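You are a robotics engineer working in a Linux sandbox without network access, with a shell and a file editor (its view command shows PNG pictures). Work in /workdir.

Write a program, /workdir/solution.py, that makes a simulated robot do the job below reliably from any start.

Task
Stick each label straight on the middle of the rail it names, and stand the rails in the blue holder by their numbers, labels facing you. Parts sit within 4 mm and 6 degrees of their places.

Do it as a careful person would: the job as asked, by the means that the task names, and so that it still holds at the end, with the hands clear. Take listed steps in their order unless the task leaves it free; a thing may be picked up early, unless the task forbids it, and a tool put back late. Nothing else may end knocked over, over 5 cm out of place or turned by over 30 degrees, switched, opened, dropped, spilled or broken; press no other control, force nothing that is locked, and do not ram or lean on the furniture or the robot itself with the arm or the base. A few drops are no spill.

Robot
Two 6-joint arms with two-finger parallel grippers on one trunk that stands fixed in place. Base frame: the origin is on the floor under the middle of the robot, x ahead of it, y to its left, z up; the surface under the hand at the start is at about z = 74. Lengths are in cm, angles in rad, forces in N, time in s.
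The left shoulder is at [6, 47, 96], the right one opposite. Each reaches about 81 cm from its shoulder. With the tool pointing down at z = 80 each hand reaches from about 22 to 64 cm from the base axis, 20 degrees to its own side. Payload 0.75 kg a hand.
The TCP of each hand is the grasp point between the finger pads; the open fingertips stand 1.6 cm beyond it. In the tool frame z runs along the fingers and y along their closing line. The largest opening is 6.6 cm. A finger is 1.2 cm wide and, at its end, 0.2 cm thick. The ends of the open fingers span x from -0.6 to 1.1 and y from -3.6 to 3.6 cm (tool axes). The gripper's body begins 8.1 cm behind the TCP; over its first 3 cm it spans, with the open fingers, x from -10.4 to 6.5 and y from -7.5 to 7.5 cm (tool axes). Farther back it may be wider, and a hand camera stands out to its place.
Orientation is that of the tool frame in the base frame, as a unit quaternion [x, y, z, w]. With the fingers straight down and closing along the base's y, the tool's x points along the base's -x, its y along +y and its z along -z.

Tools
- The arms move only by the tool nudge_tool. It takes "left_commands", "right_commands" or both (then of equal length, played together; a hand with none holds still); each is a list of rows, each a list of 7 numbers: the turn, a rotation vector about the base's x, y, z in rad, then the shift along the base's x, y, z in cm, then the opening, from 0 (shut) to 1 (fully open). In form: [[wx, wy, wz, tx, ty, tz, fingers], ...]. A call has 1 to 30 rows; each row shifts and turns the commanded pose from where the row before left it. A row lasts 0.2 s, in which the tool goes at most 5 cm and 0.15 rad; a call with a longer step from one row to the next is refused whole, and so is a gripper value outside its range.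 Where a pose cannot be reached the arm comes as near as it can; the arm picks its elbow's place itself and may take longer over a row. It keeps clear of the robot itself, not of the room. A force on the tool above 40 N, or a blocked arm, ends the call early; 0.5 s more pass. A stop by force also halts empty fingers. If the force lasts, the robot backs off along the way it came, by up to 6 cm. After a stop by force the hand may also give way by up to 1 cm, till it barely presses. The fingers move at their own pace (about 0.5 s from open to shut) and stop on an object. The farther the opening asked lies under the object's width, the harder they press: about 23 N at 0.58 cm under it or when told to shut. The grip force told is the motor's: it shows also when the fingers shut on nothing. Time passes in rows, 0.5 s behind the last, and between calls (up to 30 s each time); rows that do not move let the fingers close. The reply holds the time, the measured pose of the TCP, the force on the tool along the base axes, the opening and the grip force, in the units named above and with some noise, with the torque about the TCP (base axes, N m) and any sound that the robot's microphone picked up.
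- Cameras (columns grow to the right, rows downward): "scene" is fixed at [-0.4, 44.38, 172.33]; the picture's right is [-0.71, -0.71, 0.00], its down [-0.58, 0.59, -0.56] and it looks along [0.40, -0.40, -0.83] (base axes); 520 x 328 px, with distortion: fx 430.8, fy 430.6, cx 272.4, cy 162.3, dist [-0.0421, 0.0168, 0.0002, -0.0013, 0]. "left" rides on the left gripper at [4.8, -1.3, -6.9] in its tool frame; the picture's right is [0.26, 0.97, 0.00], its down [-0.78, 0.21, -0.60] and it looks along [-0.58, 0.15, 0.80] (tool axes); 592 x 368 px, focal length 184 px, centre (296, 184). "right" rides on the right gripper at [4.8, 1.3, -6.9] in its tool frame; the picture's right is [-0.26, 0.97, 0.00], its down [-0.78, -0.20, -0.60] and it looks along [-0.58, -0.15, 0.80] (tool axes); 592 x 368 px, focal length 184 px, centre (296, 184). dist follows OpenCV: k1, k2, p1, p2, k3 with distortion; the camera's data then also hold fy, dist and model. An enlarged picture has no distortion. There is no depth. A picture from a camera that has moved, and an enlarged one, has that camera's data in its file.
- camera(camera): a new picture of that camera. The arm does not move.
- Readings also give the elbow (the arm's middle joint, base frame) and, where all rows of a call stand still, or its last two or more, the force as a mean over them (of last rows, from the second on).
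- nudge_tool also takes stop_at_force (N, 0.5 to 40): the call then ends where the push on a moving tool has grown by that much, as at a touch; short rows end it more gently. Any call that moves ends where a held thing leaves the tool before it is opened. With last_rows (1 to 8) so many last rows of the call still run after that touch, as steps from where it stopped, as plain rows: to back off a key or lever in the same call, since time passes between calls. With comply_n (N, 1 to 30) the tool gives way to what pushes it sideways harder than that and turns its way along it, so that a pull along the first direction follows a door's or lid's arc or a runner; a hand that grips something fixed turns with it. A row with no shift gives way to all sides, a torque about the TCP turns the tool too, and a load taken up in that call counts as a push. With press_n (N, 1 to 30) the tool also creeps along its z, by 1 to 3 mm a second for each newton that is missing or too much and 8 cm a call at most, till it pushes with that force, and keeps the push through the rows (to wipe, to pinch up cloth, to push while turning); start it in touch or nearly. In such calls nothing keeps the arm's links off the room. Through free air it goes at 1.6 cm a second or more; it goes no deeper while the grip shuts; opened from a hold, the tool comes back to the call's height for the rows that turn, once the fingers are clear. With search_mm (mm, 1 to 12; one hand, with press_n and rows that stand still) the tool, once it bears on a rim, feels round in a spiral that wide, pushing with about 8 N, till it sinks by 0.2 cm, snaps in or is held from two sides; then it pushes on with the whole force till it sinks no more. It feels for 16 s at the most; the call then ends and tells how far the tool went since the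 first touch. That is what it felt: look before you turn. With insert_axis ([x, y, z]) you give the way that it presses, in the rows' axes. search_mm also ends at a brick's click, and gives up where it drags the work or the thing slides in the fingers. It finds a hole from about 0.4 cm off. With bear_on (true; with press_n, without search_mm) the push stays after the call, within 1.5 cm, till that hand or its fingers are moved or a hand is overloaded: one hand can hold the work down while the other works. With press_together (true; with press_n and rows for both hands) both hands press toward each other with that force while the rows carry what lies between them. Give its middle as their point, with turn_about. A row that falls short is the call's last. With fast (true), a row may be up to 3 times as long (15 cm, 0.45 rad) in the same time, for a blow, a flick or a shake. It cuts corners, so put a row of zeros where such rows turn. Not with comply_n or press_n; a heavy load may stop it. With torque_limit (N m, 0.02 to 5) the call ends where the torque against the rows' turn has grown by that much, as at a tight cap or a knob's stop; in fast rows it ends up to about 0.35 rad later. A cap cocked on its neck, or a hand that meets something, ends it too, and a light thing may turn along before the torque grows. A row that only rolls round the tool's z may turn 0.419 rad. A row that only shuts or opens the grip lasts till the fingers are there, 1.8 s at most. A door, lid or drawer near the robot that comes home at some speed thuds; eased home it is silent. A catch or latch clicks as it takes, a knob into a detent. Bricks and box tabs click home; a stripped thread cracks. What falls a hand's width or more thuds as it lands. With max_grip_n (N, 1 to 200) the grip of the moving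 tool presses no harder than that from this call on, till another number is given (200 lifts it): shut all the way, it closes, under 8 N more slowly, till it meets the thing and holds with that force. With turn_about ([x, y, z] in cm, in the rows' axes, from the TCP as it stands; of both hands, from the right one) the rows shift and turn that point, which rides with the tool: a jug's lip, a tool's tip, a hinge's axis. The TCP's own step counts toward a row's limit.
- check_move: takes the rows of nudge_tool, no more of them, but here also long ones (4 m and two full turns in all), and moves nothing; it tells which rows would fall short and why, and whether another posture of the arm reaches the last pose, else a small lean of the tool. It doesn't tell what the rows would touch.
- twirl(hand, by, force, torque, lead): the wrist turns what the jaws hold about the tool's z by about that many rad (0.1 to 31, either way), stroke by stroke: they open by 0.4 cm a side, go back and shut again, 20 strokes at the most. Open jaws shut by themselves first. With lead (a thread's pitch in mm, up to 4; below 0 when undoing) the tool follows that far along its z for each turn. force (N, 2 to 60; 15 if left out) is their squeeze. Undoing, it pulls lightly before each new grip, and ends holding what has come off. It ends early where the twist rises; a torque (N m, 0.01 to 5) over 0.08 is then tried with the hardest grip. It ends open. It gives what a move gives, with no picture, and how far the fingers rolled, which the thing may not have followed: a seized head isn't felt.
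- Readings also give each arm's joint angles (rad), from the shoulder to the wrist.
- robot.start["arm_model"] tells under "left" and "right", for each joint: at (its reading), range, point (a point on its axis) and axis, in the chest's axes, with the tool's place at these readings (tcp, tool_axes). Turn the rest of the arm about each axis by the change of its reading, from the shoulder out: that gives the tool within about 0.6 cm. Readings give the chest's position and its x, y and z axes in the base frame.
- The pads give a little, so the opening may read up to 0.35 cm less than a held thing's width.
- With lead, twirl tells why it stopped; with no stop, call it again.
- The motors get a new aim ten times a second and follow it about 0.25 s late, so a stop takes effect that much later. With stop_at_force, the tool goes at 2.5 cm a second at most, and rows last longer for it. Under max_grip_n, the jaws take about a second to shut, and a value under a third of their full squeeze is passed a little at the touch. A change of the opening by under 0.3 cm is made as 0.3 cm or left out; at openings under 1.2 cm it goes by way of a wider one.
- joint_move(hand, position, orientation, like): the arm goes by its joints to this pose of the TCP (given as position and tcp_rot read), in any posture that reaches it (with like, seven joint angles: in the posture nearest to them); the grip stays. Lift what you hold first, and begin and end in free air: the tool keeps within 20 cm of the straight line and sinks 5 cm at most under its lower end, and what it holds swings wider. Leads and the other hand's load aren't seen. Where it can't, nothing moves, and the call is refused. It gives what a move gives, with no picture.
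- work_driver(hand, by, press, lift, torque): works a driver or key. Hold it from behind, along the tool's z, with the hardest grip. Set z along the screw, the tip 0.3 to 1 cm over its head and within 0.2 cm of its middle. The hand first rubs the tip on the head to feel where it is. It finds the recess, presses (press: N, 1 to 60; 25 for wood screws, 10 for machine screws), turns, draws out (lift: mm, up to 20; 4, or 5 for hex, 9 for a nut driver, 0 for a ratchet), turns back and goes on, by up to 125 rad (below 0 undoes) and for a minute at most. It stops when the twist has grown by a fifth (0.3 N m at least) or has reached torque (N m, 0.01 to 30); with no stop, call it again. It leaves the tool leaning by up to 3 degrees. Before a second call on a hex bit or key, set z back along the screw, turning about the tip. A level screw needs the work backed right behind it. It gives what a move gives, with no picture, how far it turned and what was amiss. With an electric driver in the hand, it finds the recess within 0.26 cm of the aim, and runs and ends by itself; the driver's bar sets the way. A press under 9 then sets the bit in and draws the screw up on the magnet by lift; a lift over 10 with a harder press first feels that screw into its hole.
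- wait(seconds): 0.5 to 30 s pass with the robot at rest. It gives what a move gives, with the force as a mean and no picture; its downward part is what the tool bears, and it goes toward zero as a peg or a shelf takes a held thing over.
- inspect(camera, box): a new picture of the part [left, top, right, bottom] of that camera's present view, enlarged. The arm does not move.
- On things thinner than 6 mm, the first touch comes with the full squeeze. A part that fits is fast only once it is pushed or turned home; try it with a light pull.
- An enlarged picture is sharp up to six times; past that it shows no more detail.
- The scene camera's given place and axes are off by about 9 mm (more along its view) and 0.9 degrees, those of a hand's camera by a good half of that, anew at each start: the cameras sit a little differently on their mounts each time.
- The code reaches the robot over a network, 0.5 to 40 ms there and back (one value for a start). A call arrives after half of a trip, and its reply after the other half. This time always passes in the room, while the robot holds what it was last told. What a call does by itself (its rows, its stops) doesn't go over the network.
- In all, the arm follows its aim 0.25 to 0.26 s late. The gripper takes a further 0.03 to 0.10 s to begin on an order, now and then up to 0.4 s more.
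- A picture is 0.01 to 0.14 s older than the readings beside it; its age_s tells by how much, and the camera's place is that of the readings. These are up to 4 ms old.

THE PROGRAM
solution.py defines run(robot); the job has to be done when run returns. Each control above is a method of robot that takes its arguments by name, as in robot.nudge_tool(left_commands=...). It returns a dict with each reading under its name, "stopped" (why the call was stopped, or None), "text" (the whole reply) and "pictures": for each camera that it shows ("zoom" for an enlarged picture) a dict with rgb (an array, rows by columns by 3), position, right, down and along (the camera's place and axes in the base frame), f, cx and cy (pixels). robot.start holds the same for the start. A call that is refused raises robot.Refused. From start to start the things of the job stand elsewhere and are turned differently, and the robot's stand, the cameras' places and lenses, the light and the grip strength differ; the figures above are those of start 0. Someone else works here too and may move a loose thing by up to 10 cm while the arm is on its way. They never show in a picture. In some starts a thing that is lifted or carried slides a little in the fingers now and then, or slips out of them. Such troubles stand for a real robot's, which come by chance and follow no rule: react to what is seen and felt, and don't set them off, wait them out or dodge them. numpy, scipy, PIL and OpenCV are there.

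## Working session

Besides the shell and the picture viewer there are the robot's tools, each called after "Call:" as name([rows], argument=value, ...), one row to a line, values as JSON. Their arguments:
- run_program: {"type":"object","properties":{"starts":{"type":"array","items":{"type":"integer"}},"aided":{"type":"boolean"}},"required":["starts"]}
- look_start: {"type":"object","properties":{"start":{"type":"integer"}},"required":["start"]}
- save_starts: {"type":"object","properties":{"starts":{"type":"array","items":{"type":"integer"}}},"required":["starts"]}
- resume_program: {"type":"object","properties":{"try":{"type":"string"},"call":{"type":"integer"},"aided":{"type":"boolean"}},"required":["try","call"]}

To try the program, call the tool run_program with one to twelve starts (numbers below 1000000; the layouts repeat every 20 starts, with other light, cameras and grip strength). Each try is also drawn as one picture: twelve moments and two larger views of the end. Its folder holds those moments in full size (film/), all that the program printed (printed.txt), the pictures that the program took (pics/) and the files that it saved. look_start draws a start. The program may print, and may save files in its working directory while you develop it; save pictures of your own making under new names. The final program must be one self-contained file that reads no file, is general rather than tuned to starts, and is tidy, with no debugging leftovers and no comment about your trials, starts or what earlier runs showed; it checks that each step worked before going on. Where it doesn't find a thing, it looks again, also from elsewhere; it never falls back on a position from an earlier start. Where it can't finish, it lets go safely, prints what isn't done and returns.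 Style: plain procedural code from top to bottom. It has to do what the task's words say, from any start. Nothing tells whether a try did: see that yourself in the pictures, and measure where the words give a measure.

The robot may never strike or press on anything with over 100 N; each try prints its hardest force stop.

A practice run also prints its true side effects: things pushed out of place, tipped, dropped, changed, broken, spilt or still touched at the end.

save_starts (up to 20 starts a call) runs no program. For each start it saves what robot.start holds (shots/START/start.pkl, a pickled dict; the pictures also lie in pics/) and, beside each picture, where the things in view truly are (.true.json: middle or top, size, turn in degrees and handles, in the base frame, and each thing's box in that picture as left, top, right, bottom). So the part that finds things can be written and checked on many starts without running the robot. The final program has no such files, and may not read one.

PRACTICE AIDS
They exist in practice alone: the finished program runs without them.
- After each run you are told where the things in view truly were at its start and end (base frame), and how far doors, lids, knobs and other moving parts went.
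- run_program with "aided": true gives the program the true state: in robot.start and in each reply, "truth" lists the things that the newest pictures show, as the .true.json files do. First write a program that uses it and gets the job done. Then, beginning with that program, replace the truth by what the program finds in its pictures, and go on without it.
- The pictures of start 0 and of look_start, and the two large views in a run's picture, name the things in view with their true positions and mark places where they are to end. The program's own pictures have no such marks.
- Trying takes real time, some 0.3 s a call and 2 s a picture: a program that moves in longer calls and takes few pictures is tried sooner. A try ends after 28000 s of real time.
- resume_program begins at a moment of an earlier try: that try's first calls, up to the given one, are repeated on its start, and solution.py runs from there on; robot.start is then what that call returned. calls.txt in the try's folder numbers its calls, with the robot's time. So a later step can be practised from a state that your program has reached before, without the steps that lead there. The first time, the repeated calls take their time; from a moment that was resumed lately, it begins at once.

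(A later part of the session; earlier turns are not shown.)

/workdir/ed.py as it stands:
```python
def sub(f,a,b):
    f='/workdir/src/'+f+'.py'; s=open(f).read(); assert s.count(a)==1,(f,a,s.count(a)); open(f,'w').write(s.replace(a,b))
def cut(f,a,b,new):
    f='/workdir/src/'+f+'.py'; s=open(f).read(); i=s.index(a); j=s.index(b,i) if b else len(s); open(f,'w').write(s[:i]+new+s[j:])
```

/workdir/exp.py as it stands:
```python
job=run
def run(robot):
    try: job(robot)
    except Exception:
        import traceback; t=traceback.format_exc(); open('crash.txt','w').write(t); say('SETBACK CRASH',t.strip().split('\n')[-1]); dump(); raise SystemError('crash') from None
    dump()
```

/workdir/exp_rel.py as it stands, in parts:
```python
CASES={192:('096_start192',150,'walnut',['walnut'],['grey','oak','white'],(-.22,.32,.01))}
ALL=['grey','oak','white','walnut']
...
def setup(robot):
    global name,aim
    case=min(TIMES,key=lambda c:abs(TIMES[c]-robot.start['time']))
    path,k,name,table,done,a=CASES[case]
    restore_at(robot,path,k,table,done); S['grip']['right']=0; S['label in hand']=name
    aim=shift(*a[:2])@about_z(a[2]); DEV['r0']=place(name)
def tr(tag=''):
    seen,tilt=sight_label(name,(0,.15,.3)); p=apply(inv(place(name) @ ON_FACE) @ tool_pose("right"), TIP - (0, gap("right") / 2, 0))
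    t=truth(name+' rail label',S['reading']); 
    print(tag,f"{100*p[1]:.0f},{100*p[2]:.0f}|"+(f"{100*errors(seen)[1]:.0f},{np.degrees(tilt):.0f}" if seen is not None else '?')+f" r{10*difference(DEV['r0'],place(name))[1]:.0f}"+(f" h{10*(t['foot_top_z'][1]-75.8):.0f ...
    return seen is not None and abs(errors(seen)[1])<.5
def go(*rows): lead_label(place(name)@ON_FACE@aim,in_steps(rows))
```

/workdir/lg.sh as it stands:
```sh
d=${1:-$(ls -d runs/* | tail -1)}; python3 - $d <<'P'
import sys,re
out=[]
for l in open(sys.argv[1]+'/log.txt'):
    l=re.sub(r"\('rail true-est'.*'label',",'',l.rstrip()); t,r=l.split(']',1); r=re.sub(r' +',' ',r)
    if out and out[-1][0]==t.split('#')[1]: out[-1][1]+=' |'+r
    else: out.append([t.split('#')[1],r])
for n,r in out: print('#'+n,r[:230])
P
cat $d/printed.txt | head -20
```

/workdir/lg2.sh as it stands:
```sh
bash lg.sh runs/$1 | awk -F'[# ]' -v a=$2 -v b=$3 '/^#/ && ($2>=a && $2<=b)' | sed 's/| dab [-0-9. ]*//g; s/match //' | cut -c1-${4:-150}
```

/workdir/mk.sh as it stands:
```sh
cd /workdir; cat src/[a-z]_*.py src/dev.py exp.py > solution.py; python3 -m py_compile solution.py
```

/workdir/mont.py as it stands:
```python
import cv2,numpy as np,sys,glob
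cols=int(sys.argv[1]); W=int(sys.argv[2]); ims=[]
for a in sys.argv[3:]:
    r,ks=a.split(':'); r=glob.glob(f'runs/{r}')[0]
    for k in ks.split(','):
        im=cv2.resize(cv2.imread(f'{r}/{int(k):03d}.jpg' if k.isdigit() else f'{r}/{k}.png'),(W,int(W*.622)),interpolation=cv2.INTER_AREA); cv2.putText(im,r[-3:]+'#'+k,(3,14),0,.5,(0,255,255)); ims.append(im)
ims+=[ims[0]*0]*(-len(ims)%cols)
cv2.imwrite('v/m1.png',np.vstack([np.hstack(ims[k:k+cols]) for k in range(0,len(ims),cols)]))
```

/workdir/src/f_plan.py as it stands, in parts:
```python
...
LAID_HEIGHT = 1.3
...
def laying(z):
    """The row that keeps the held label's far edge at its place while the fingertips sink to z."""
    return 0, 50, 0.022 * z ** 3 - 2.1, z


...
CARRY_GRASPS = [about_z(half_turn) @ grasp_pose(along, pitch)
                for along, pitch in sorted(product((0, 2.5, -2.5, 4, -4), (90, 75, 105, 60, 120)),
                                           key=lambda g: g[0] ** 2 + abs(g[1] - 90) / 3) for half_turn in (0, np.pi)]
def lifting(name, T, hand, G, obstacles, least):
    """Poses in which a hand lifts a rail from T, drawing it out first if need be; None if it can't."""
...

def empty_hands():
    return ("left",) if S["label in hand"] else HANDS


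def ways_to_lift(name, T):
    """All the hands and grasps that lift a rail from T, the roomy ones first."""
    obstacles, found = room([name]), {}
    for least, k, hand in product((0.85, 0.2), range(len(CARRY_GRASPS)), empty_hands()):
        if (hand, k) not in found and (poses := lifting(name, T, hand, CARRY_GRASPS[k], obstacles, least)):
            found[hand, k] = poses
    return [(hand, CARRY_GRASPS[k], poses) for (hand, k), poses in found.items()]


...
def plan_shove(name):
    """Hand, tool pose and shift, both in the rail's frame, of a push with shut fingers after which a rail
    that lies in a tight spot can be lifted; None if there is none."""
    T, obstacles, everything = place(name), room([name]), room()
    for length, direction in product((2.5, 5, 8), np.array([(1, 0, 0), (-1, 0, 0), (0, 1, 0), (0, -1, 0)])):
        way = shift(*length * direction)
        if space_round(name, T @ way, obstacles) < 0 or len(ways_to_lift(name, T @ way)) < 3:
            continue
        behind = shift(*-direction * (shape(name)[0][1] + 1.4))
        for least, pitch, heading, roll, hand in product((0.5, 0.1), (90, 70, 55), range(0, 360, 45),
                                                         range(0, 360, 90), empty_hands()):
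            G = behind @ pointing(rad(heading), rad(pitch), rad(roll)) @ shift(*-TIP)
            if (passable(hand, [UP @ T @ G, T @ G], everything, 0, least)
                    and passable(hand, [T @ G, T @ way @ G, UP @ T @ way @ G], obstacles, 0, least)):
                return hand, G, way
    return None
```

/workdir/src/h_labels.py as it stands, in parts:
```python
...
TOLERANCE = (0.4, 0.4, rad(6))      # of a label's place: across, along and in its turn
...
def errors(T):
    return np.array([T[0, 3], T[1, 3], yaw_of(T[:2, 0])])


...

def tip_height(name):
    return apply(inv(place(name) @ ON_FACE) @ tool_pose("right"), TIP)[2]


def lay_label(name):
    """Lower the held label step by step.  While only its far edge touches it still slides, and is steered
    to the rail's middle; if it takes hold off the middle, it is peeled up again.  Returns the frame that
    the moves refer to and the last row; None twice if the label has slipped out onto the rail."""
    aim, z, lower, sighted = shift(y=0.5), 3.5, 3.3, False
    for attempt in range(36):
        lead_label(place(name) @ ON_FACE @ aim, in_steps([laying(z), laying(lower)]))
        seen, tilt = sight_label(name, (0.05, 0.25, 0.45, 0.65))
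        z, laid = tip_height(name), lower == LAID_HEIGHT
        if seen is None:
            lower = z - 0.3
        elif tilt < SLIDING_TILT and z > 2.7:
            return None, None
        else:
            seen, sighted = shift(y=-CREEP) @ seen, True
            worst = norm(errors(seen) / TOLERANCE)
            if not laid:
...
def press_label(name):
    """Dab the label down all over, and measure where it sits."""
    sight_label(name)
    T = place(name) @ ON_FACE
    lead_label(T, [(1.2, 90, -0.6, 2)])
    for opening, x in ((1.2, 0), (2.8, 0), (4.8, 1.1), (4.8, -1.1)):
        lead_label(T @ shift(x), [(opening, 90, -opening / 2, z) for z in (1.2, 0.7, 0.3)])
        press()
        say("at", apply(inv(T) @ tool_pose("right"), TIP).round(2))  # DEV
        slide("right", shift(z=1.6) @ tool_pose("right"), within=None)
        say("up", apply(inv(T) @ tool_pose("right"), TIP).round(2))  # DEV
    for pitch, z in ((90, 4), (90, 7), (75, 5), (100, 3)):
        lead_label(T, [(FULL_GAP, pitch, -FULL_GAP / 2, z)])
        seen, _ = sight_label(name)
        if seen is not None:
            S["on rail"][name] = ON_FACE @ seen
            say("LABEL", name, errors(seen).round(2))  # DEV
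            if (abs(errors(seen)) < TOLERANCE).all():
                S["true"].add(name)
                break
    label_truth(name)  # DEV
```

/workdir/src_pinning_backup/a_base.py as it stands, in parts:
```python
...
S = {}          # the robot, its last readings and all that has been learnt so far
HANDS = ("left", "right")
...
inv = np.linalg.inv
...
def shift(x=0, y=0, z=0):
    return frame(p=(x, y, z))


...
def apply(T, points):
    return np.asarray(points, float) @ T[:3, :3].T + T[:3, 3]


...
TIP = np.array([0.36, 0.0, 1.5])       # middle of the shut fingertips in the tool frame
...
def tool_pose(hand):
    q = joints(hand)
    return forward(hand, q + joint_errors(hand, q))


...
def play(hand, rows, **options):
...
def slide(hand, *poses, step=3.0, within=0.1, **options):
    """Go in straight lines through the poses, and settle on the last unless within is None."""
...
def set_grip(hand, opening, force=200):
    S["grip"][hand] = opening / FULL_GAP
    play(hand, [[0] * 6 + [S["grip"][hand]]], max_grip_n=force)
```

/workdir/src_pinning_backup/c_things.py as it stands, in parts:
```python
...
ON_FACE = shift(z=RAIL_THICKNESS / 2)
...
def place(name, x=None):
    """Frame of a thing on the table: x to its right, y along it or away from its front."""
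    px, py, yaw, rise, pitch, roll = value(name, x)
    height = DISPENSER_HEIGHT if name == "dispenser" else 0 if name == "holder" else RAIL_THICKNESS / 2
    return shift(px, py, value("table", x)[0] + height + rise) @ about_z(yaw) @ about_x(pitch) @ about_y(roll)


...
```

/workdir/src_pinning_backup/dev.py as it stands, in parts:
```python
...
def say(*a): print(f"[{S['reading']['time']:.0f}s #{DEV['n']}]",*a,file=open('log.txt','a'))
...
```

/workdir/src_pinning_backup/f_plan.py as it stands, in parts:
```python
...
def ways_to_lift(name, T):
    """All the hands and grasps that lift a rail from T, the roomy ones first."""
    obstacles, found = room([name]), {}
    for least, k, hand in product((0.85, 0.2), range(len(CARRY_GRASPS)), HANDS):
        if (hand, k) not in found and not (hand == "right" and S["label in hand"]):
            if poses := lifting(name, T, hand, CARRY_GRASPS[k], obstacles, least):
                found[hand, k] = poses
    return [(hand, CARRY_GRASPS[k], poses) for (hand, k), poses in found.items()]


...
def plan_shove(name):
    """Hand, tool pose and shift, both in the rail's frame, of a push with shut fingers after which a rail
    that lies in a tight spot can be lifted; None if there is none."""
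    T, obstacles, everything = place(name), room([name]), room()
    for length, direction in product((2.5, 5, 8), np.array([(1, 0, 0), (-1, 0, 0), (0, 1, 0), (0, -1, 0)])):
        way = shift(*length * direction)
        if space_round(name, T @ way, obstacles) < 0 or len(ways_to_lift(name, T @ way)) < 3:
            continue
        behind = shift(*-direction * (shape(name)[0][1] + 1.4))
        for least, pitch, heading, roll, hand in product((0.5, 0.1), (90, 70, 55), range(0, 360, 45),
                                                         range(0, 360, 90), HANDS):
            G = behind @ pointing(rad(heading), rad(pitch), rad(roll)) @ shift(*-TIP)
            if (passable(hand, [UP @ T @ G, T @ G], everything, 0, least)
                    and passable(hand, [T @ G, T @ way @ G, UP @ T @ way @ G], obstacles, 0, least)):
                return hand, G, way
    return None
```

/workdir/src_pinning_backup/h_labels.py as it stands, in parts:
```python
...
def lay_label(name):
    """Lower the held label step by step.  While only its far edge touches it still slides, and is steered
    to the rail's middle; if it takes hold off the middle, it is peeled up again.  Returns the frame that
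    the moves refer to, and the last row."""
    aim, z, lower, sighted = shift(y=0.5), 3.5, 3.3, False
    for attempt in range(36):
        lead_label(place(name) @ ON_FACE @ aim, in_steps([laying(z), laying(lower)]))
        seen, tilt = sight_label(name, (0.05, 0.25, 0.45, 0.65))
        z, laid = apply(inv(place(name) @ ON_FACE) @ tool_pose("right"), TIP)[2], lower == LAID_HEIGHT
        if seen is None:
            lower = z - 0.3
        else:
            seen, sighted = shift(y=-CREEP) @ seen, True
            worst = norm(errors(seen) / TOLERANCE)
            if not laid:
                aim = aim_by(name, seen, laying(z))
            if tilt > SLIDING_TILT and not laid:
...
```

Call:
run_program(starts=[193,194,195,196,197,198,199,186], aided=true)

```text
start 193: the program ran to its end; ended at 885 s after 802 calls; force stops 0; side effects: none; picture: runs/105_start193/film.png
truly, at the start (base frame, cm): walnut rail middle [45.9, 2.1, 74.9], turned -90.0 degrees; walnut rail label middle [49.4, -55.0, 81.6], turned -70.0 degrees; white rail middle [57.2, 26.4, 74.9], turned -118.0 degrees; white rail label middle [45.3, -43.8, 81.6], turned -70.0 degrees; oak rail middle [34.2, 14.1, 74.9], turned 77.0 degrees; oak rail label middle [51.5, -60.7, 81.6], turned -70.0 degrees; grey rail middle [39.1, -6.4, 74.9], turned -85.0 degrees; grey rail label middle [47.4, -49.4, 81.6], turned -70.0 degrees
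truly, at the end (base frame, cm): walnut rail middle [51.9, -7.1, 86.8], turned -90.0 degrees; walnut rail label middle [51.0, -7.0, 86.7], turned -90.0 degrees; white rail middle [52.0, -14.4, 85.3], turned -90.0 degrees; white rail label middle [51.1, -14.2, 85.3], turned -90.0 degrees; oak rail middle [52.0, -21.6, 83.8], turned -90.0 degrees; oak rail label middle [51.1, -21.5, 84.0], turned -90.0 degrees; grey rail middle [52.0, -28.8, 82.3], turned -90.0 degrees; grey rail label middle [51.1, -28.9, 82.9], turned -90.0 degrees; part label dispenser middle [52.3, -50.8, 77.7], turned -70.0 degrees
Not done: the label was not seen true on the middle of the grey rail.

start 194: the program ran to its end; ended at 1235 s after 1041 calls; force stops 0; side effects: none; picture: runs/105_start194/film.png
truly, at the start (base frame, cm): walnut rail middle [44.1, 8.3, 74.9], turned -80.0 degrees; walnut rail label middle [39.3, -44.9, 81.6], turned -71.0 degrees; white rail middle [42.2, 33.6, 74.9], turned -24.0 degrees; white rail label middle [35.5, -33.5, 81.6], turned -71.0 degrees; oak rail middle [43.0, 17.5, 74.9], turned -90.0 degrees; oak rail label middle [41.3, -50.6, 81.6], turned -71.0 degrees; grey rail middle [39.6, -8.6, 74.9], turned -134.0 degrees; grey rail label middle [37.4, -39.2, 81.6], turned -71.0 degrees; part label dispenser middle [42.3, -40.7, 77.7], turned -71.0 degrees; labelling leaflet middle [74.5, -14.4, 87.3], turned -108.0 degrees
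truly, at the end (base frame, cm): walnut rail middle [34.6, -2.9, 74.9], turned -11.0 degrees; walnut rail label middle [34.3, -2.8, 75.8], turned -10.0 degrees; white rail middle [52.0, -9.5, 85.3], turned 90.0 degrees; white rail label middle [51.1, -9.6, 85.4], turned -90.0 degrees; oak rail middle [52.0, -16.7, 83.8], turned -90.0 degrees; oak rail label middle [51.1, -16.8, 83.7], turned -90.0 degrees; grey rail middle [51.9, -23.8, 82.3], turned -90.0 degrees; grey rail label middle [51.0, -24.0, 82.3], turned -90.0 degrees; part label dispenser middle [42.3, -40.7, 77.7], turned -71.0 degrees
Stopped: the left arm was stopped on its way
Not done: the walnut rail is not in the holder.

start 195: the program ran to its end; ended at 1018 s after 907 calls; force stops 0; side effects: none; picture: runs/105_start195/film.png
truly, at the start (base frame, cm): walnut rail middle [38.2, 10.9, 74.9], turned -69.0 degrees; walnut rail label middle [53.5, -46.1, 81.6], turned -85.0 degrees; white rail middle [52.8, 35.5, 74.9], turned -64.0 degrees; white rail label middle [52.4, -34.1, 81.6], turned -85.0 degrees; oak rail middle [46.0, 22.5, 74.9], turned -88.0 degrees; oak rail label middle [54.0, -52.0, 81.6], turned -85.0 degrees; grey rail middle [35.9, -14.4, 74.9], turned 74.0 degrees; labelling leaflet middle [73.0, 2.5, 87.3], turned -94.0 degrees
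truly, at the end (base frame, cm): walnut rail middle [51.9, 2.7, 86.8], turned 90.0 degrees; walnut rail label middle [51.0, 2.8, 86.8], turned -90.0 degrees; white rail middle [52.0, -4.5, 85.3], turned 90.0 degrees; white rail label middle [51.1, -4.7, 85.4], turned -90.0 degrees; oak rail middle [52.0, -11.7, 83.8], turned 90.0 degrees; oak rail label middle [51.1, -11.7, 83.9], turned -90.0 degrees; grey rail middle [51.9, -18.9, 82.3], turned 90.0 degrees; grey rail label middle [51.0, -18.8, 82.2], turned -90.0 degrees; part label dispenser middle [57.4, -42.7, 77.7], turned -85.0 degrees

start 196: the program ran to its end; ended at 958 s after 892 calls; force stops 0; side effects: none; picture: runs/105_start196/film.png
truly, at the start (base frame, cm): walnut rail middle [58.4, 13.7, 74.9], turned -86.0 degrees; walnut rail label middle [34.3, -45.8, 81.6], turned -82.0 degrees; white rail middle [37.7, 34.9, 74.9], turned -89.0 degrees; white rail label middle [32.6, -34.0, 81.6], turned -82.0 degrees; oak rail middle [33.9, 13.0, 74.9], turned -98.0 degrees; oak rail label middle [35.2, -51.8, 81.6], turned -82.0 degrees; grey rail middle [34.7, -19.8, 74.9], turned -96.0 degrees; grey rail label middle [33.5, -39.9, 81.6], turned -82.0 degrees; labelling leaflet middle [67.3, -20.5, 87.3], turned -72.0 degrees; part label dispenser middle [38.0, -42.3, 77.7], turned -82.0 degrees
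truly, at the end (base frame, cm): walnut rail middle [47.0, 2.9, 86.8], turned 89.0 degrees; walnut rail label middle [46.1, 2.8, 87.3], turned -91.0 degrees; white rail middle [47.0, -4.5, 85.3], turned 90.0 degrees; white rail label middle [46.1, -4.5, 85.4], turned -90.0 degrees; oak rail middle [47.1, -11.5, 83.8], turned 90.0 degrees; oak rail label middle [46.1, -11.4, 84.0], turned -90.0 degrees; grey rail middle [47.0, -18.9, 82.3], turned -90.0 degrees; grey rail label middle [46.0, -19.2, 82.4], turned -90.0 degrees; part label dispenser middle [38.0, -42.3, 77.7], turned -81.0 degrees
Not done: the label was not seen true on the middle of the walnut rail.

start 197: the program ran to its end; ended at 904 s after 830 calls; force stops 0; side effects: none; picture: runs/105_start197/film.png
truly, at the start (base frame, cm): walnut rail middle [44.0, -0.3, 74.9], turned -93.0 degrees; walnut rail label middle [43.3, -61.5, 81.6], turned -107.0 degrees; white rail middle [48.3, 25.1, 74.9], turned 67.0 degrees; white rail label middle [46.9, -50.1, 81.6], turned -107.0 degrees; oak rail middle [37.7, 7.9, 74.9], turned -87.0 degrees; oak rail label middle [41.6, -67.3, 81.6], turned -107.0 degrees; grey rail middle [34.4, -21.7, 74.9], turned 1.0 degrees; grey rail label middle [45.1, -55.8, 81.6], turned -107.0 degrees; labelling leaflet middle [68.9, -11.1, 87.3], turned -88.0 degrees
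truly, at the end (base frame, cm): walnut rail middle [47.0, -12.3, 86.8], turned -90.0 degrees; walnut rail label middle [46.1, -12.2, 86.8], turned -90.0 degrees; white rail middle [47.0, -19.5, 85.3], turned -91.0 degrees; white rail label middle [46.0, -19.5, 85.8], turned -91.0 degrees; oak rail middle [46.9, -26.6, 83.8], turned -90.0 degrees; oak rail label middle [46.0, -26.6, 83.8], turned -90.0 degrees; grey rail middle [46.9, -33.8, 82.3], turned 90.0 degrees; grey rail label middle [46.0, -33.8, 82.7], turned -90.0 degrees; part label dispenser middle [48.2, -59.9, 77.7], turned -107.0 degrees
Not done: the label was not seen true on the middle of the grey rail.
Not done: the label was not seen true on the middle of the white rail.

start 198: the program ran to its end; ended at 1025 s after 939 calls; force stops 0; side effects: none; picture: runs/105_start198/film.png
truly, at the start (base frame, cm): walnut rail middle [36.2, -4.8, 74.9], turned 113.0 degrees; walnut rail label middle [43.7, -56.1, 81.6], turned -97.0 degrees; white rail middle [47.0, 19.1, 74.9], turned -73.0 degrees; white rail label middle [45.2, -44.2, 81.6], turned -97.0 degrees; oak rail middle [37.7, 7.7, 74.9], turned -89.0 degrees; oak rail label middle [43.0, -62.0, 81.6], turned -97.0 degrees; grey rail middle [31.3, -24.4, 74.9], turned 103.0 degrees; grey rail label middle [44.5, -50.1, 81.6], turned -97.0 degrees; labelling leaflet middle [71.3, -15.7, 87.3], turned -99.0 degrees; part label dispenser middle [48.2, -53.6, 77.7], turned -97.0 degrees
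truly, at the end (base frame, cm): walnut rail middle [47.0, -12.1, 86.8], turned 90.0 degrees; walnut rail label middle [46.1, -12.2, 86.8], turned -90.0 degrees; white rail middle [47.1, -19.5, 85.3], turned -90.0 degrees; white rail label middle [46.1, -19.4, 85.4], turned -90.0 degrees; oak rail middle [46.9, -26.6, 83.8], turned -90.0 degrees; oak rail label middle [46.0, -26.6, 84.4], turned -90.0 degrees; grey rail middle [47.0, -33.8, 82.3], turned 90.0 degrees; grey rail label middle [46.0, -33.7, 82.3], turned -90.0 degrees; part label dispenser middle [48.2, -53.6, 77.7], turned -97.0 degrees
Not done: the label was not seen true on the middle of the oak rail.

start 199: the program ran to its end; ended at 982 s after 897 calls; force stops 0; side effects: none; picture: runs/105_start199/film.png
truly, at the start (base frame, cm): walnut rail middle [42.5, -0.7, 74.9], turned -94.0 degrees; walnut rail label middle [37.7, -57.9, 81.6], turned -65.0 degrees; white rail middle [45.5, 21.4, 74.9], turned 103.0 degrees; white rail label middle [32.6, -47.0, 81.6], turned -65.0 degrees; oak rail middle [38.1, 10.3, 74.9], turned -79.0 degrees; oak rail label middle [40.2, -63.3, 81.6], turned -65.0 degrees; grey rail middle [34.2, -15.5, 74.9], turned -130.0 degrees; grey rail label middle [35.1, -52.4, 81.6], turned -65.0 degrees
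truly, at the end (base frame, cm): walnut rail middle [52.0, -12.3, 86.8], turned -90.0 degrees; walnut rail label middle [51.0, -12.2, 86.8], turned -90.0 degrees; white rail middle [52.0, -19.5, 85.3], turned 90.0 degrees; white rail label middle [51.1, -19.7, 85.8], turned -90.0 degrees; oak rail middle [52.1, -26.6, 83.8], turned -90.0 degrees; oak rail label middle [51.1, -26.6, 83.8], turned -90.0 degrees; grey rail middle [52.0, -33.8, 82.3], turned -90.0 degrees; grey rail label middle [51.1, -34.0, 82.3], turned -90.0 degrees; part label dispenser middle [40.2, -53.4, 77.7], turned -65.0 degrees
Not done: the label was not seen true on the middle of the white rail.

start 186: the program ran to its end; ended at 988 s after 906 calls; force stops 0; side effects: none; picture: runs/105_start186/film.png
truly, at the start (base frame, cm): walnut rail middle [36.2, 4.9, 74.9], turned -90.0 degrees; walnut rail label middle [29.7, -52.8, 81.6], turned -85.0 degrees; white rail middle [36.4, 28.5, 74.9], turned -61.0 degrees; white rail label middle [28.6, -40.8, 81.6], turned -85.0 degrees; oak rail middle [37.9, 14.4, 74.9], turned -82.0 degrees; oak rail label middle [30.2, -58.8, 81.6], turned -85.0 degrees; grey rail middle [29.2, -8.7, 74.9], turned -91.0 degrees; grey rail label middle [29.1, -46.8, 81.6], turned -85.0 degrees; labelling leaflet middle [64.7, -21.0, 87.3], turned -89.0 degrees; ribbon box middle [75.0, 24.0, 76.5], turned -100.0 degrees
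truly, at the end (base frame, cm): walnut rail middle [41.9, -7.1, 86.8], turned -90.0 degrees; walnut rail label middle [41.0, -7.2, 87.0], turned -90.0 degrees; white rail middle [42.1, -14.4, 85.3], turned 90.0 degrees; white rail label middle [41.1, -14.4, 85.5], turned -90.0 degrees; oak rail middle [42.0, -21.7, 83.8], turned 90.0 degrees; oak rail label middle [41.1, -21.6, 83.9], turned -90.0 degrees; grey rail middle [42.0, -28.9, 82.3], turned 90.0 degrees; grey rail label middle [41.1, -28.8, 81.6], turned 90.0 degrees; part label dispenser middle [33.5, -49.4, 77.7], turned -85.0 degrees
Not done: the label was not seen true on the middle of the grey rail.
```

```bash
cd /workdir && python3 sm4.py 105 -f | cut -c1-230
```

```text
105_186 ND1 cR 
  #28 gre75 d0.6 a0.3 <STOP row 1 (right hand): the held thing left the tool; the c> cR *r0.5 cL 
  #69 oak65 d0.5 peel a0.2 <STOP row 1 (right hand): the held thing left the tool; the c> |15 2 -4 -6 F -104? -80? 6 =>-0.12,0.06,0 *r1 cL 
  #105 whi75 d0.6 a0.3 |4 1 -3 14 F 16 18 16 =>-0.01,0.16,0 *r1 cL <STOP row 3 (left hand): the held thing left the tool; the co> #136 <left arm was stopped with walnut rail> cL 
  #142 wal70 d0.7 a0.3 |17 7 1 5 F 23 22 11 =>0.11,0.11,-0.01 *l0.5
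105_193 ND1 cR 
  #28 gre65 d1.4 a0.6 |10 10 10 56 F 56 59 57 =>0.01,0.57,-0.01 |10 10 10 56 F 56 59 57 =>-0,0.58,-0.01 |10 10 10 56 F 56 59 57 =>0,0.56,-0.01 |10 10 10 56 F 56 59 57 =>0.01,0.58,-0.01 *r0.5 cL 
  #63 oak65 d1.1 a0.4 |4 8 10 12 F 18 19 17 =>-0.08,0.17,0 *r1 cL 
  #95 whi65 d1.0 a0.3 |-2 -3 2 1 F 3 2 -0 =>-0.16,0,-0.01 *r0 cR 
  #127 wal65 d1.1 a0.4 |7 -12 -14 -16 F -127 -16 -16 =>-0.18,-0.16,0.02 *r0.5
105_194 ND1 cR 
  #28 gre70 d1.0 a0.4 |13 4 2 0 F 1 4 1 =>0.12,0.01,0.01 *r0 #53 <holder is not under grey rail> *r0 cL #70 <fingers met something at oak rail> cL #74 <fingers met something at oak rail> cL 
  #80 oak65 d1.2 a0.3 sink0.47 |8 14 -10 F -13 -12 -9 -13 =>0.14,-0.13,0 *r0 cL 
  #115 whi70 d1.0 a0.3 sink0.53 <STOP row 1 (right hand): the held thing left the tool; the c> |8 5 8 F 6 8 11 4 =>0.1,0.04,0 *r0 cL 
  #155 wal65 d1.1 a0.4 |11 16 6 -3 F 6 11 4 =>-0.24,0.04,0.01 *l1 #181 <holder is not under walnut rail> *l1 #204 <holder is not under walnut rail> <STOP row 9 (left hand): the arm was blocked; the commanded p> #204 <left arm was 
105_195 ND0 cR 
  #28 gre65 d0.7 a0.4 sink0.38 <STOP row 4 (right hand): the held thing left the tool; the c> |-2 4 1 F -1 -6 2 -3 =>-0.13,-0.03,-0.01 *r0 cL 
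  #59 oak65 d0.6 peel a0.3 sink0.38 <STOP row 3 (right hand): the held thing left the tool; the c> |22 23 18 F 17 -121 20 15 =>0.01,0.15,0.01 *r0 cL 
  #96 whi65 d0.6 a0.1 <STOP row 1 (right hand): the held thing left the tool; the c> |13 5 3 20 F 12 27 7 =>0.18,0.07,-0.01 *r1 cL 
  #130 wal65 d0.4 a0.1 <STOP row 4 (right hand): the held thing left the tool; the c> |26 7 5 F 9 16 23 6 =>-0.05,0.06,-0.01 *r0.5 <STOP row 6 (right hand): the held thing left the tool; the c> #156 <right arm was stopped with wal
105_196 ND1 cR #24 <grey is not where it was> cR 
  #29 gre75 loose d1.4 a1.0 |13 14 14 13 F 16 16 14 =>0.27,0.14,0 *r0 cL 
  #62 oak70 d0.6 a0.2 sink1.17 |21 5 1 F 23 28 27 24 =>-0.12,0.24,-0.01 *r0 cL 
  #95 whi70 d0.6 a0.3 sink0.37 <STOP row 4 (right hand): the held thing left the tool; the c> |17 14 9 F 9 11 13 8 =>0.02,0.08,0 cR *r0.5 cL 
  #131 wal75 loose d1.6 a0.9 |-0 -9 peel a1.0 |17 10 -8 41 F 45 45 44 =>0.1,0.44,-0.01 |17 10 -8 41 F 45 45 44 =>0.1,0.44,-0 |17 10 -8 41 F 45 45 44 =>0.1,0.45,-0.01 |17 10 -8 41 F 45 45 44 =>0.09,0.45,-0.01 *l1
105_197 ND2 
  #23 gre65 d0.7 a0.4 |19 15 14 38 F 43 45 41 =>-0.02,0.41,-0.02 |19 15 14 38 F 43 45 41 =>-0.05,0.41,-0.03 |19 15 14 38 F 43 45 41 =>-0.04,0.4,-0.02 |19 15 14 38 F 43 45 41 =>-0.01,0.41,-0.02 *r1 cR 
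  #59 oak65 d0.6 a0.4 |8 7 2 2 F 4 5 2 =>0.01,0.02,0 *r1 <STOP row 9 (right hand): the held thing left the tool; the c> #79 <right arm was stopped with oak rail> cR *r1 cL 
  #100 whi65 d0.8 a0.5 |18 22 25 47 F 46 52 49 =>0.02,0.49,-0 |18 22 25 47 F 46 52 49 =>0.03,0.49,0 |18 22 25 47 F 46 52 49 =>0.02,0.5,-0 |18 22 25 47 F 46 52 49 =>0.03,0.51,-0 *r0.5 cR 
  #135 wal70 d0.6 a0.4 |9 -2 -3 -7 F 180 8 -2 =>-0.03,-0.02,0.01 *r1
105_198 ND1 cR 
  #28 gre70 d0.7 a0.5 |20 -4 -3 -4 F 32 -1 -1 =>-0.13,-0.01,-0.01 *r0 #54 <holder is not under grey rail> *r0 #66 <holder is not under grey rail> *r0 #78 <holder is not under grey rail> cR 
  #86 oak65 d0.7 a0.5 |29 24 17 55 F 65 59 53 =>0,0.53,-0.01 |29 24 17 55 F 65 59 53 =>-0.01,0.53,0.01 |29 24 17 55 F 65 59 53 =>-0.01,0.55,0 |29 24 17 55 F 65 59 53 =>0.03,0.52,0 *r0 cL cR 
  #127 whi70 d0.7 a0.5 |8 4 -2 5 F 8 8 4 =>-0.08,0.04,0.01 *r0.5 cR 
  #164 wal70 d0.5 a0.4 |7 -3 -10 -12 F -2 -1 -8 =>0.06,-0.08,0.01 *r0.5 *r0
105_199 ND1 cR 
  #28 gre65 d1.0 a0.4 |18 -2 -6 -6 F 1 4 3 =>0.11,0.03,-0 *r1 cR 
  #61 oak65 d0.9 a0.4 sink0.33 <STOP row 4 (right hand): the held thing left the tool; the c> |15 11 5 F 5 -5? -183 3 =>0.02,0.03,0 cR *r1 cL cR <STOP row 29 (right hand): the held thing left the tool; the > #107 <right arm was st
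  #108 whi65 d0.9 a0.4 |11 13 10 55 F 56 59 56 =>0.15,0.56,-0.01 |11 13 10 55 F 56 59 56 =>0.14,0.55,-0.01 |11 13 10 55 F 56 59 56 =>0.14,0.54,-0.01 |11 13 10 55 F 56 59 56 =>0.15,0.58,-0.01 *r1 cR 
  #150 wal65 d0.9 a0.3 sink0.31 |6 8 8 F 8 -10 5 4 =>-0.05,0.04,0.01 *r0.5 <STOP row 6 (right hand): the held thing left the tool; the c> #168 <right arm was stopped with walnut rail> *r0.5
```

```bash
cd /workdir && for s in 193 197 186; do t=$(grep -m1 "] aim" runs/105_start$s/log.txt); echo $s $t; tt=$(echo $t | sed 's/\[\([0-9]*\)s.*/\1/'); awk -v t=$tt '$2>t-1.6 && $2<t+1.2' runs/105_start$s/calls.txt | tr '\n' ';'; echo; grep -m1 -A16 "] aim" runs/105_start$s/log.txt | grep -E "tip|sink|STOP|dab" | cut -c1-130; done
```

```text
193 [205s #39] aim [0.19 0.62 0.01]
141 204.5 s wait;142 205.2 s nudge_tool;143 205.2 s camera;
[209s #40] tip [ 0.24 -1.08  1.53] ('rail true-est', [0.43, 0.38], [37.7, -18.2], 'label', [-0.09, 0.7, 2.2])
[213s #41] tip [ 0.2  -0.73  1.73] ('rail true-est', [0.39, 0.35], [37.8, -17.9], 'label', [-0.06, 1.1, 2.3])
[220s #41] sink 0.14
[220s #42] tip [ 0.19 -0.78  0.14] ('rail true-est', [0.35, 0.27], [37.8, -17.5], 'label', [0.05, 1.4, 1.9])
[225s #42] dab [ 37.71 -14.74  77.48] [-5.1, -7.4, 7.6] gap 4.49 1.7  
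[225s #43] tip [ 0.24 -4.13  0.11] ('rail true-est', [0.42, 0.29], [38.0, -16.9], 'label', [0.02, 0.5, 0.9])
[227s #44] tip [ 0.37 -4.58  2.28] ('rail true-est', [0.39, 0.34], [38.0, -16.9], 'label', [0.02, 0.5, 0.9])
[234s #44] dab [ 37.86 -16.64  77.53] [-4.0, -5.0, 6.1] gap 1.21 0.0  
[240s #44] dab [ 38.03 -16.48  77.47] [-2.5, -3.2, 10.3] gap 2.85 0.7  
197 [164s #34] aim [-0.12 0.38 0.01]
111 162.8 s nudge_tool;112 163.6 s nudge_tool;113 163.6 s camera;114 164.9 s wait;
[167s #35] tip [-0.01 -1.35  1.33] ('rail true-est', [-0.17, 0.24], [34.7, -21.1], 'label', [0.04, 0.8, 1.9])
[171s #36] tip [-0.02 -0.85  1.61] ('rail true-est', [-0.21, 0.25], [34.8, -20.8], 'label', [-0.01, 1.1, 2.1])
[177s #36] sink -0.03
[177s #37] tip [-0.04 -0.9  -0.02] ('rail true-est', [-0.22, 0.22], [34.8, -20.8], 'label', [-0.01, 1.2, 1.9])
[182s #37] dab [ 34.18 -18.01  77.39] [-3.9, -5.9, 7.1] gap 4.48 1.1  
[182s #38] tip [-0.17 -5.74  0.  ] ('rail true-est', [-0.21, 0.13], [34.9, -21.6], 'label', [0.04, 0.5, 0.9])
[184s #39] tip [ 0.37 -6.12  1.81] ('rail true-est', [-0.21, 0.18], [34.9, -21.6], 'label', [0.03, 0.4, 0.9])
[192s #39] dab [ 34.47 -21.43  77.38] [-1.5, -1.4, 9.2] gap 1.26 0.8  
[196s #39] dab [ 34.43 -21.37  77.4 ] [0.5, -1.2, 9.1] gap 2.81 1.1  
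186 [206s #40] aim [0.02 0.27 0. ]
146 204.8 s nudge_tool;147 205.6 s nudge_tool;148 205.6 s camera;149 206.9 s wait;
[209s #41] tip [ 0.1  -1.45  1.33] ('rail true-est', [0.13, 0.34], [28.0, -17.9], 'label', [0.09, 0.6, 1.9])
[213s #42] tip [ 0.02 -1.02  1.68] ('rail true-est', [0.14, 0.33], [28.0, -17.7], 'label', [-0.01, 1.0, 2.0])
[220s #42] STOP row 1 (right hand): the held thing left the tool; the commanded pose is no [ 27.8 -16.4  77.6] 0.59 follow<slide<c
[220s #42] sink 0.06
[220s #43] tip [-0.02  3.49  0.07] ('rail true-est', [-0.16, -0.25], [28.0, -19.8], 'label', [-0.1, -0.7, 0.9])
[226s #43] dab [ 28.02 -14.31  77.6 ] [-3.0, -6.9, 8.4] gap 4.46 1.6  
[226s #44] tip [-0.26  6.71  0.11] ('rail true-est', [-0.33, -0.23], [28.3, -19.0], 'label', [-0.09, -0.7, 0.9])
[228s #45] tip [-0.43  6.88  1.85] ('rail true-est', [-0.12, -0.28], [28.3, -19.0], 'label', [-0.1, -0.7, 0.9])
[239s #45] dab [ 28.8  -18.75  77.56] [-1.1, -2.1, 9.9] gap 1.25 0.8  
```

```bash
cd /workdir && bash lg2.sh 096_start192 149 160 170; python3 sm4.py 096 -f | grep -o "d[01].*=>[-0-9.,]*" | cut -c1-110
```

```text
#149  walnut [-0.01 -0.04] [-0. 5.8] 0.99 | tip [-0.21 -1.78 1.95] [0.0, 0.3, 2.1])
#150  walnut [0.05 0.01] [-0.1 0. ] 0.98 | tip [-0.2 -1.88 1.15] [0.0, 0.3, 1.8]) | aim [-0.22 0.32 0.01]
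#151  walnut [0.02 0.08] [-0.2 0.3] 0.97 | tip [-0.19 -1.46 1.26] [0.0, 0.6, 1.9])
#152  walnut [ 0.01 -0.02] [-0.5 0. ] 0.94 | tip [-0.17 -1.15 1.34] [0.01, 0.9, 2.0])
#153  walnut [ 0.03 -0.06] [-0.4 0. ] 0.94 | tip [-0.17 -1.55 1.47] [0.0, 0.7, 2.0])
#154  walnut [0.05 1.52] [-0.2 0. ] 0.94 | tip [-0.23 -1.37 1.5 ] [0.01, 1.6, 0.9]) | peel back
#155  walnut [0.04 1.58] [-0.2 0.3] 0.99 | tip [ 0.02 -0.57 3.47] [0.01, 1.6, 0.9]) | peel
#156  walnut [0.01 1.51] [0.1 0. ] 0.99 | tip [-0.06 -2.02 3.28] [0.01, 1.6, 0.9]) | peel
#157  walnut [0.06 1.65] [-0.2 0.4] 0.99 | tip [ 0.08 -3.7 3.27] [0.01, 1.6, 0.9]) | peel | SETBACK the right arm can't reach | reading None [6.6, 0.0] | truth [[32.5, -1
#158  check walnut [ 0.18 -0.01 -0.01] True
d0.7 a0.3 |2 3 1 2 1 -1 -0 -0 F 3 -0 1 =>0.04,0.01,-0.01
d0.6 a0.3 |1 -11 -11 -15 -18 -14 -14 -19 F -7 -7 -8 =>0.02,-0.08,-0
d0.7 a0.4 |18 18 -10 -15 -13 -8 -9 -14 F -11 -12 -83 =>0.2,-0.83,0.02
d0.8 a0.6 |19 8 2 -2 -7 -5 -2 -4 F -1 -4 -9 =>0.03,-0.09,-0
d0.5 a0.2 |7 6 3 5 2 1 2 2 F 4 2 2 =>-0.1,0.02,-0.01
d0.8 a0.3 |15 14 10 10 1 6 15 16 F 19 15 15 =>-0.05,0.15,-0.01
d0.8 a0.4 |-2 -1 -7 -6 2 3 9 10 F 7 2 -0 =>0.03,0,-0.01
d0.4 a-0.1 |24 5 1 2 -0 6 4 3 F 16 11 7 =>-0.09,0.07,-0.02
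d0.6 a0.4 |-0 5 -6 -7 -8 -8 -9 -10 F -5 -8 -8 =>0.08,-0.08,-0
d0.5 a0.3 |14 5 -5 -7 -9 -11 -11 -12 F -7 -11 -11 =>0.09,-0.11,-0
d0.5 a0.3 |20 21 17 14 14 14 15 13 F 18 16 12 =>-0.06,0.12,-0
d1.4 a0.9 |12 -0 peel a0.9 |6 -6 -10 -14 -15 -14 -7 -9 F -4 -6 -15 =>-0.03,-0.15,0.01
d1.2 a0.7 |-2 4 -2 -2 -5 -4 -4 8 F 9 9 10 =>-0.29,0.1,-0
d0.5 a0.3 |9 -0 -3 -2 -5 -6 -2 -3 F -0 -2 -1 =>-0.08,-0.01,-0.01
d0.8 a0.3 |11 7 5 4 2 2 -0 1 F 3 -3 -2 =>-0.02,-0.02,0
d0.6 a0.4 |11 9 6 3 10 14 13 12 F 8 13 11 =>0.02,0.11,-0
d0.6 a0.4 |9 -5 -6 -9 -13 -12 -12 -11 F -9 -10 -10 =>-0.2,-0.1,-0.01
d0.4 a0.4 |-4 -5 -8 -8 -11 -12 -12 -11 F -12 -15 -14 =>-0,-0.14,-0
d0.3 peel a0.1 |10 8 7 5 3 1 1 10 F 9 4 2 =>-0.03,0.02,0.01
d0.3 a0.1 |14 6 5 14 10 10 24 21 F 23 20 10 =>-0.02,0.1,-0
d0.9 a0.4 |3 -2 -2 -6 -6 -6 -7 -5 F -3 -5 -5 =>-0.02,-0.05,-0.01
d0.8 a0.2 |9 5 0 -2 -3 -3 -3 -3 F -0 -2 -1 =>-0.04,-0.01,-0
d0.7 a0.2 |8 1 -4 -3 -5 -3 -3 -6 F 11 2 -2 =>-0.15,-0.02,0.01
d0.8 a0.2 |7 -9 -10 -12 -16 -12 -4 -6 F -3 -2 -8 =>-0.12,-0.08,0.01
d1.1 a0.7 |3 10 11 2 1 peel a0.6 |16 18 17 15 6 10 13 12 F 1 8 11 =>-0.02,0.11,-0.01
d0.7 a0.4 |9 6 -7 -14 -19 -13 -13 -15 F -14 -16 -16 =>0.08,-0.16,0.01
d0.7 a0.5 |-6 4 -10 -16 -8 -14 -9 -17 F 1 -1 -24 =>0.18,-0.24,0.01
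d0.7 a0.3 |0 -5 -7 -10 -11 -11 -13 -13 F -11 -17 -12 =>-0.1,-0.12,0.01
d0.8 a0.3 |5 -16 -14 -16 -15 -17 -14 -18 F -22 -30 -22 =>-0.25,-0.22,0
d0.7 a0.5 |21 23 15 7 77 steer 15 21 23 17 F 20 30 18 =>-0.08,0.18,-0.01
```

```bash
cd /workdir && python3 - <<'EOF'
s=open('exp_rel.py').read()
s=s.replace("TIMES={","""for s_,k_,a_ in ((193,39,(.19,.62,.01)),(197,34,(-.12,.38,.01)),(186,40,(.02,.27,0))): CASES[s_]=(f'105_start{s_}',k_,'grey',ALL,[],a_)
TIMES={193:205.2,197:163.6,186:205.6,""")
open('exp_rel.py','w').write(s)
EOF
cat > exp_b.py <<'EOF'
def run(robot):
    setup(robot)
    go(laying(1.2),(0, 68, -1.86, 1.4), (0, 88, -1.4, 1.5)); tr()
    if PRESS:
        go((0,88,-1.4,1.5),(0,88,-1.4,1.0)); tr()
        play("right", [[0] * 7] * 8, press_n=PRESS, insert_axis=[0, 0, -1]); tr('P')
        go((0,88,-1.4,1.0),(0,88,-1.4,1.4)); tr()
    set_grip('right',1.25); tr('open')
    set_grip('right',2.0); tr('open')
    for k in range(6):
        slide('right',place(name)@shift(y=.3)@inv(place(name))@tool_pose('right'),within=None)
        if not tr(): break
EOF
(cat exp_rel.py; echo PRESS=0; cat exp_b.py) > exp.py; bash mk.sh
```

```text
(no output)
```

Call:
resume_program(try="096_start192", call=750, aided=true)

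```text
start 192: the program ran to its end; ended at 875 s after 35 calls; force stops 0; side effects: lb label walnut is still touched; picture: runs/106_start192/film.png
truly, at the start (base frame, cm): walnut rail middle [32.8, 8.7, 74.9], turned -90.0 degrees; walnut rail label middle [45.3, -49.6, 81.6], turned -104.0 degrees; white rail middle [32.9, 30.7, 74.9], turned -104.0 degrees; white rail label middle [48.3, -38.0, 81.6], turned -104.0 degrees; oak rail middle [40.4, 16.8, 74.9], turned -93.0 degrees; oak rail label middle [43.8, -55.4, 81.6], turned -104.0 degrees; grey rail middle [26.6, -9.0, 74.9], turned 176.0 degrees; grey rail label middle [46.8, -43.8, 81.6], turned -104.0 degrees; labelling leaflet middle [70.6, -9.1, 87.3], turned -107.0 degrees; ribbon box middle [80.0, 29.0, 76.5], turned -100.0 degrees
truly, at the end (base frame, cm): walnut rail middle [32.5, -11.9, 74.9], turned 1.0 degrees; walnut rail label middle [32.5, -12.9, 76.7], turned -179.0 degrees; white rail middle [47.1, -9.3, 85.3], turned 90.0 degrees; white rail label middle [46.1, -9.2, 85.5], turned -90.0 degrees; oak rail middle [47.1, -16.7, 83.8], turned -90.0 degrees; oak rail label middle [46.1, -16.5, 83.6], turned -90.0 degrees; grey rail middle [47.0, -23.9, 82.3], turned -90.0 degrees; grey rail label middle [46.1, -23.8, 82.2], turned -90.0 degrees; labelling leaflet middle [70.6, -9.1, 87.3], turned -107.0 degrees; part label dispenser middle [50.1, -47.7, 77.7], turned -104.0 degrees
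 -105,144|2,1 r-0 h22 t3 f-4;open -180,144|-5,0 r1 h21 t6 f-4;open -212,138|-5,0 r1 h21 t10 f-3; -184,128|-7,0 r1 h20 t3 f-3; -157,126|-7,1 r1 h20 t0 f-3; -133,128|-8,1 r1 h20 t0 f-4; -101,126|-10,5 r1 h21 t0 f-3; -66,125|-8,0 r1 h19 t0 f-3; -32,120|-5,2 r1 h18 t4 f-4;
```

```bash
cd /workdir && (cat exp_rel.py; echo PRESS=5; cat exp_b.py) > exp.py; bash mk.sh
```

```text
(no output)
```

Call:
resume_program(try="096_start192", call=750, aided=true)

```text
start 192: the program ran to its end; ended at 884 s after 46 calls; force stops 0; side effects: lb label walnut is still touched; picture: runs/107_start192/film.png
truly, at the start (base frame, cm): walnut rail middle [32.8, 8.7, 74.9], turned -90.0 degrees; walnut rail label middle [45.3, -49.6, 81.6], turned -104.0 degrees; white rail middle [32.9, 30.7, 74.9], turned -104.0 degrees; white rail label middle [48.3, -38.0, 81.6], turned -104.0 degrees; oak rail middle [40.4, 16.8, 74.9], turned -93.0 degrees; oak rail label middle [43.8, -55.4, 81.6], turned -104.0 degrees; grey rail middle [26.6, -9.0, 74.9], turned 176.0 degrees; grey rail label middle [46.8, -43.8, 81.6], turned -104.0 degrees; labelling leaflet middle [70.6, -9.1, 87.3], turned -107.0 degrees; ribbon box middle [80.0, 29.0, 76.5], turned -100.0 degrees
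truly, at the end (base frame, cm): walnut rail middle [32.4, -11.9, 74.9], turned 1.0 degrees; walnut rail label middle [32.4, -12.9, 76.6], turned -179.0 degrees; white rail middle [47.1, -9.3, 85.3], turned 90.0 degrees; white rail label middle [46.1, -9.2, 85.5], turned -90.0 degrees; oak rail middle [47.1, -16.7, 83.8], turned -90.0 degrees; oak rail label middle [46.1, -16.5, 83.6], turned -90.0 degrees; grey rail middle [47.0, -23.9, 82.3], turned -90.0 degrees; grey rail label middle [46.1, -23.8, 82.2], turned -90.0 degrees; labelling leaflet middle [70.6, -9.1, 87.3], turned -107.0 degrees; part label dispenser middle [50.1, -47.7, 77.7], turned -104.0 degrees
 -102,132|3,1 r-0 h20 t0 f-3; -112,130|-5,0 r-1 h21 t0 f6;P -115,117|-6,0 r-1 h20 t0 f7; -113,113|-5,0 r0 h20 t0 f-4;open -173,110|-4,0 r0 h20 t2 f-5;open -210,104|-4,0 r0 h20 t7 f-3; -184,98|-3,0 r1 h19 t0 f-2; -152,77|-7,1 r0 h20 t0 f-4; -133,77|-5,0 r1 h20 t0 f-4; -106,65|-19,11 r0 h20 t0 f-4; -86,64|-5,1 r1 h18 t0 f-3; -62,63|-6,1 r1 h17 t0 f-3;
```

```bash
cd /workdir && cp -r src src_slide_backup && cp src_pinning_backup/h_labels.py src_pinning_backup/f_plan.py src/ && cat > e2.py <<'EOF'
from ed import *
sub('f_plan','''range(0, 360, 90), HANDS):''','''range(0, 360, 90), empty_hands()):''')
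sub('f_plan','''range(len(CARRY_GRASPS)), HANDS):
        if (hand, k) not in found and not (hand == "right" and S["label in hand"]):
            if poses := lifting(name, T, hand, CARRY_GRASPS[k], obstacles, least):
                found[hand, k] = poses
''','''range(len(CARRY_GRASPS)), empty_hands()):
        if (hand, k) not in found and (poses := lifting(name, T, hand, CARRY_GRASPS[k], obstacles, least)):
            found[hand, k] = poses
''')
sub('f_plan','def ways_to_lift','''def empty_hands():
    return ("left",) if S["label in hand"] else HANDS


def ways_to_lift''')
sub('h_labels','''        z, laid = apply(inv(place(name) @ ON_FACE) @ tool_pose("right"), TIP)[2], lower == LAID_HEIGHT''','''        z, laid = tip_height(name), lower == LAID_HEIGHT''')
sub('h_labels','def lay_label','''def tip_height(name):
    return apply(inv(place(name) @ ON_FACE) @ tool_pose("right"), TIP)[2]


def lay_label''')
sub('h_labels','''            if (abs(errors(seen)) < TOLERANCE).all():
                S["true"].add(name)
            say("LABEL", name, errors(seen).round(2))  # DEV
            break
''','''            say("LABEL", name, errors(seen).round(2))  # DEV
            if (abs(errors(seen)) < TOLERANCE).all():
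                S["true"].add(name)
                break
''')
EOF
python3 e2.py; grep -n -E "SETBACK|STOP|raise" runs/105_start194/log.txt | cut -c1-170; grep -E "^(4[6-9]|5[0-5]) " runs/105_start194/notes.txt | tr '\n' ';'; echo; grep -E "^(4[6-9]|5[0-5]) " runs/105_start198/notes.txt | tr '\n' ';'; python3 mont.py 3 600 105*194:52,53,181,204 105*198:53,54
```

```text
62:[252s #44] raise grey right [0.6 0. ]
73:[289s #53] SETBACK the holder is not under the grey rail
78:[310s #56] raise grey right [0.5 0. ]
99:[411s #70] SETBACK the fingers met something at the oak rail
105:[464s #74] SETBACK the fingers met something at the oak rail
169:[632s #96] raise oak right [0.5 0. ]
230:[800s #130] STOP row 1 (right hand): the held thing left the tool; the commanded pose is no [ 32.7 -10.4  77.3] 0.46 press<release_label<stick_label<advance<work<run
255:[832s #134] raise white right [0.5 0. ]
335:[1015s #172] raise walnut left [-1.6  1. ]
346:[1059s #181] SETBACK the holder is not under the walnut rail
351:[1132s #195] raise walnut left [-1.6  1. ]
362:[1166s #204] SETBACK the holder is not under the walnut rail
365:[1179s #204] STOP row 9 (left hand): the arm was blocked; the commanded pose is now the meas [33.7  3.  90.7] 5.46 follow<slide<haul<put_back<advance<work
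366:[1179s #204] SETBACK the left arm was stopped with the walnut rail
369:[1184s #204] SETBACK the left arm is held back
372:[1188s #204] STOP row 8 (left hand): the arm was blocked; the commanded pose is now the meas [34.9  2.4 90.3] 5.46 follow<travel<put_back<advance<work<run
373:[1188s #204] SETBACK the left arm was stopped on its way
376:[1195s #204] STOP row 6 (left hand): the arm was blocked; the commanded pose is now the meas [34.9  2.3 90.3] 5.46 follow<settle<travel<put_back<advance<work
377:[1195s #204] SETBACK the left arm is held back
380:[1202s #204] STOP row 6 (left hand): the arm was blocked; the commanded pose is now the meas [34.9  2.1 90.6] 5.46 follow<settle<travel<put_back<advance<work
381:[1202s #204] SETBACK the left arm is held back
384:[1209s #204] STOP row 6 (left hand): the arm was blocked; the commanded pose is now the meas [34.9  2.  91. ] 5.46 follow<settle<travel<put_back<advance<work
385:[1209s #204] SETBACK the left arm is held back
388:[1225s #204] STOP row 28 (left hand): the arm was blocked; the commanded pose is now the mea [35.5  1.2 90.4] 5.46 finish<run<run<<module><_run_code<_run_module_as_ma
389:[1235s #204] STOP row 30 (left hand): the arm was blocked; the commanded pose is now the mea [ 55.8  44.3 111.3] 6.55 follow<travel<park<finish<run<run
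```

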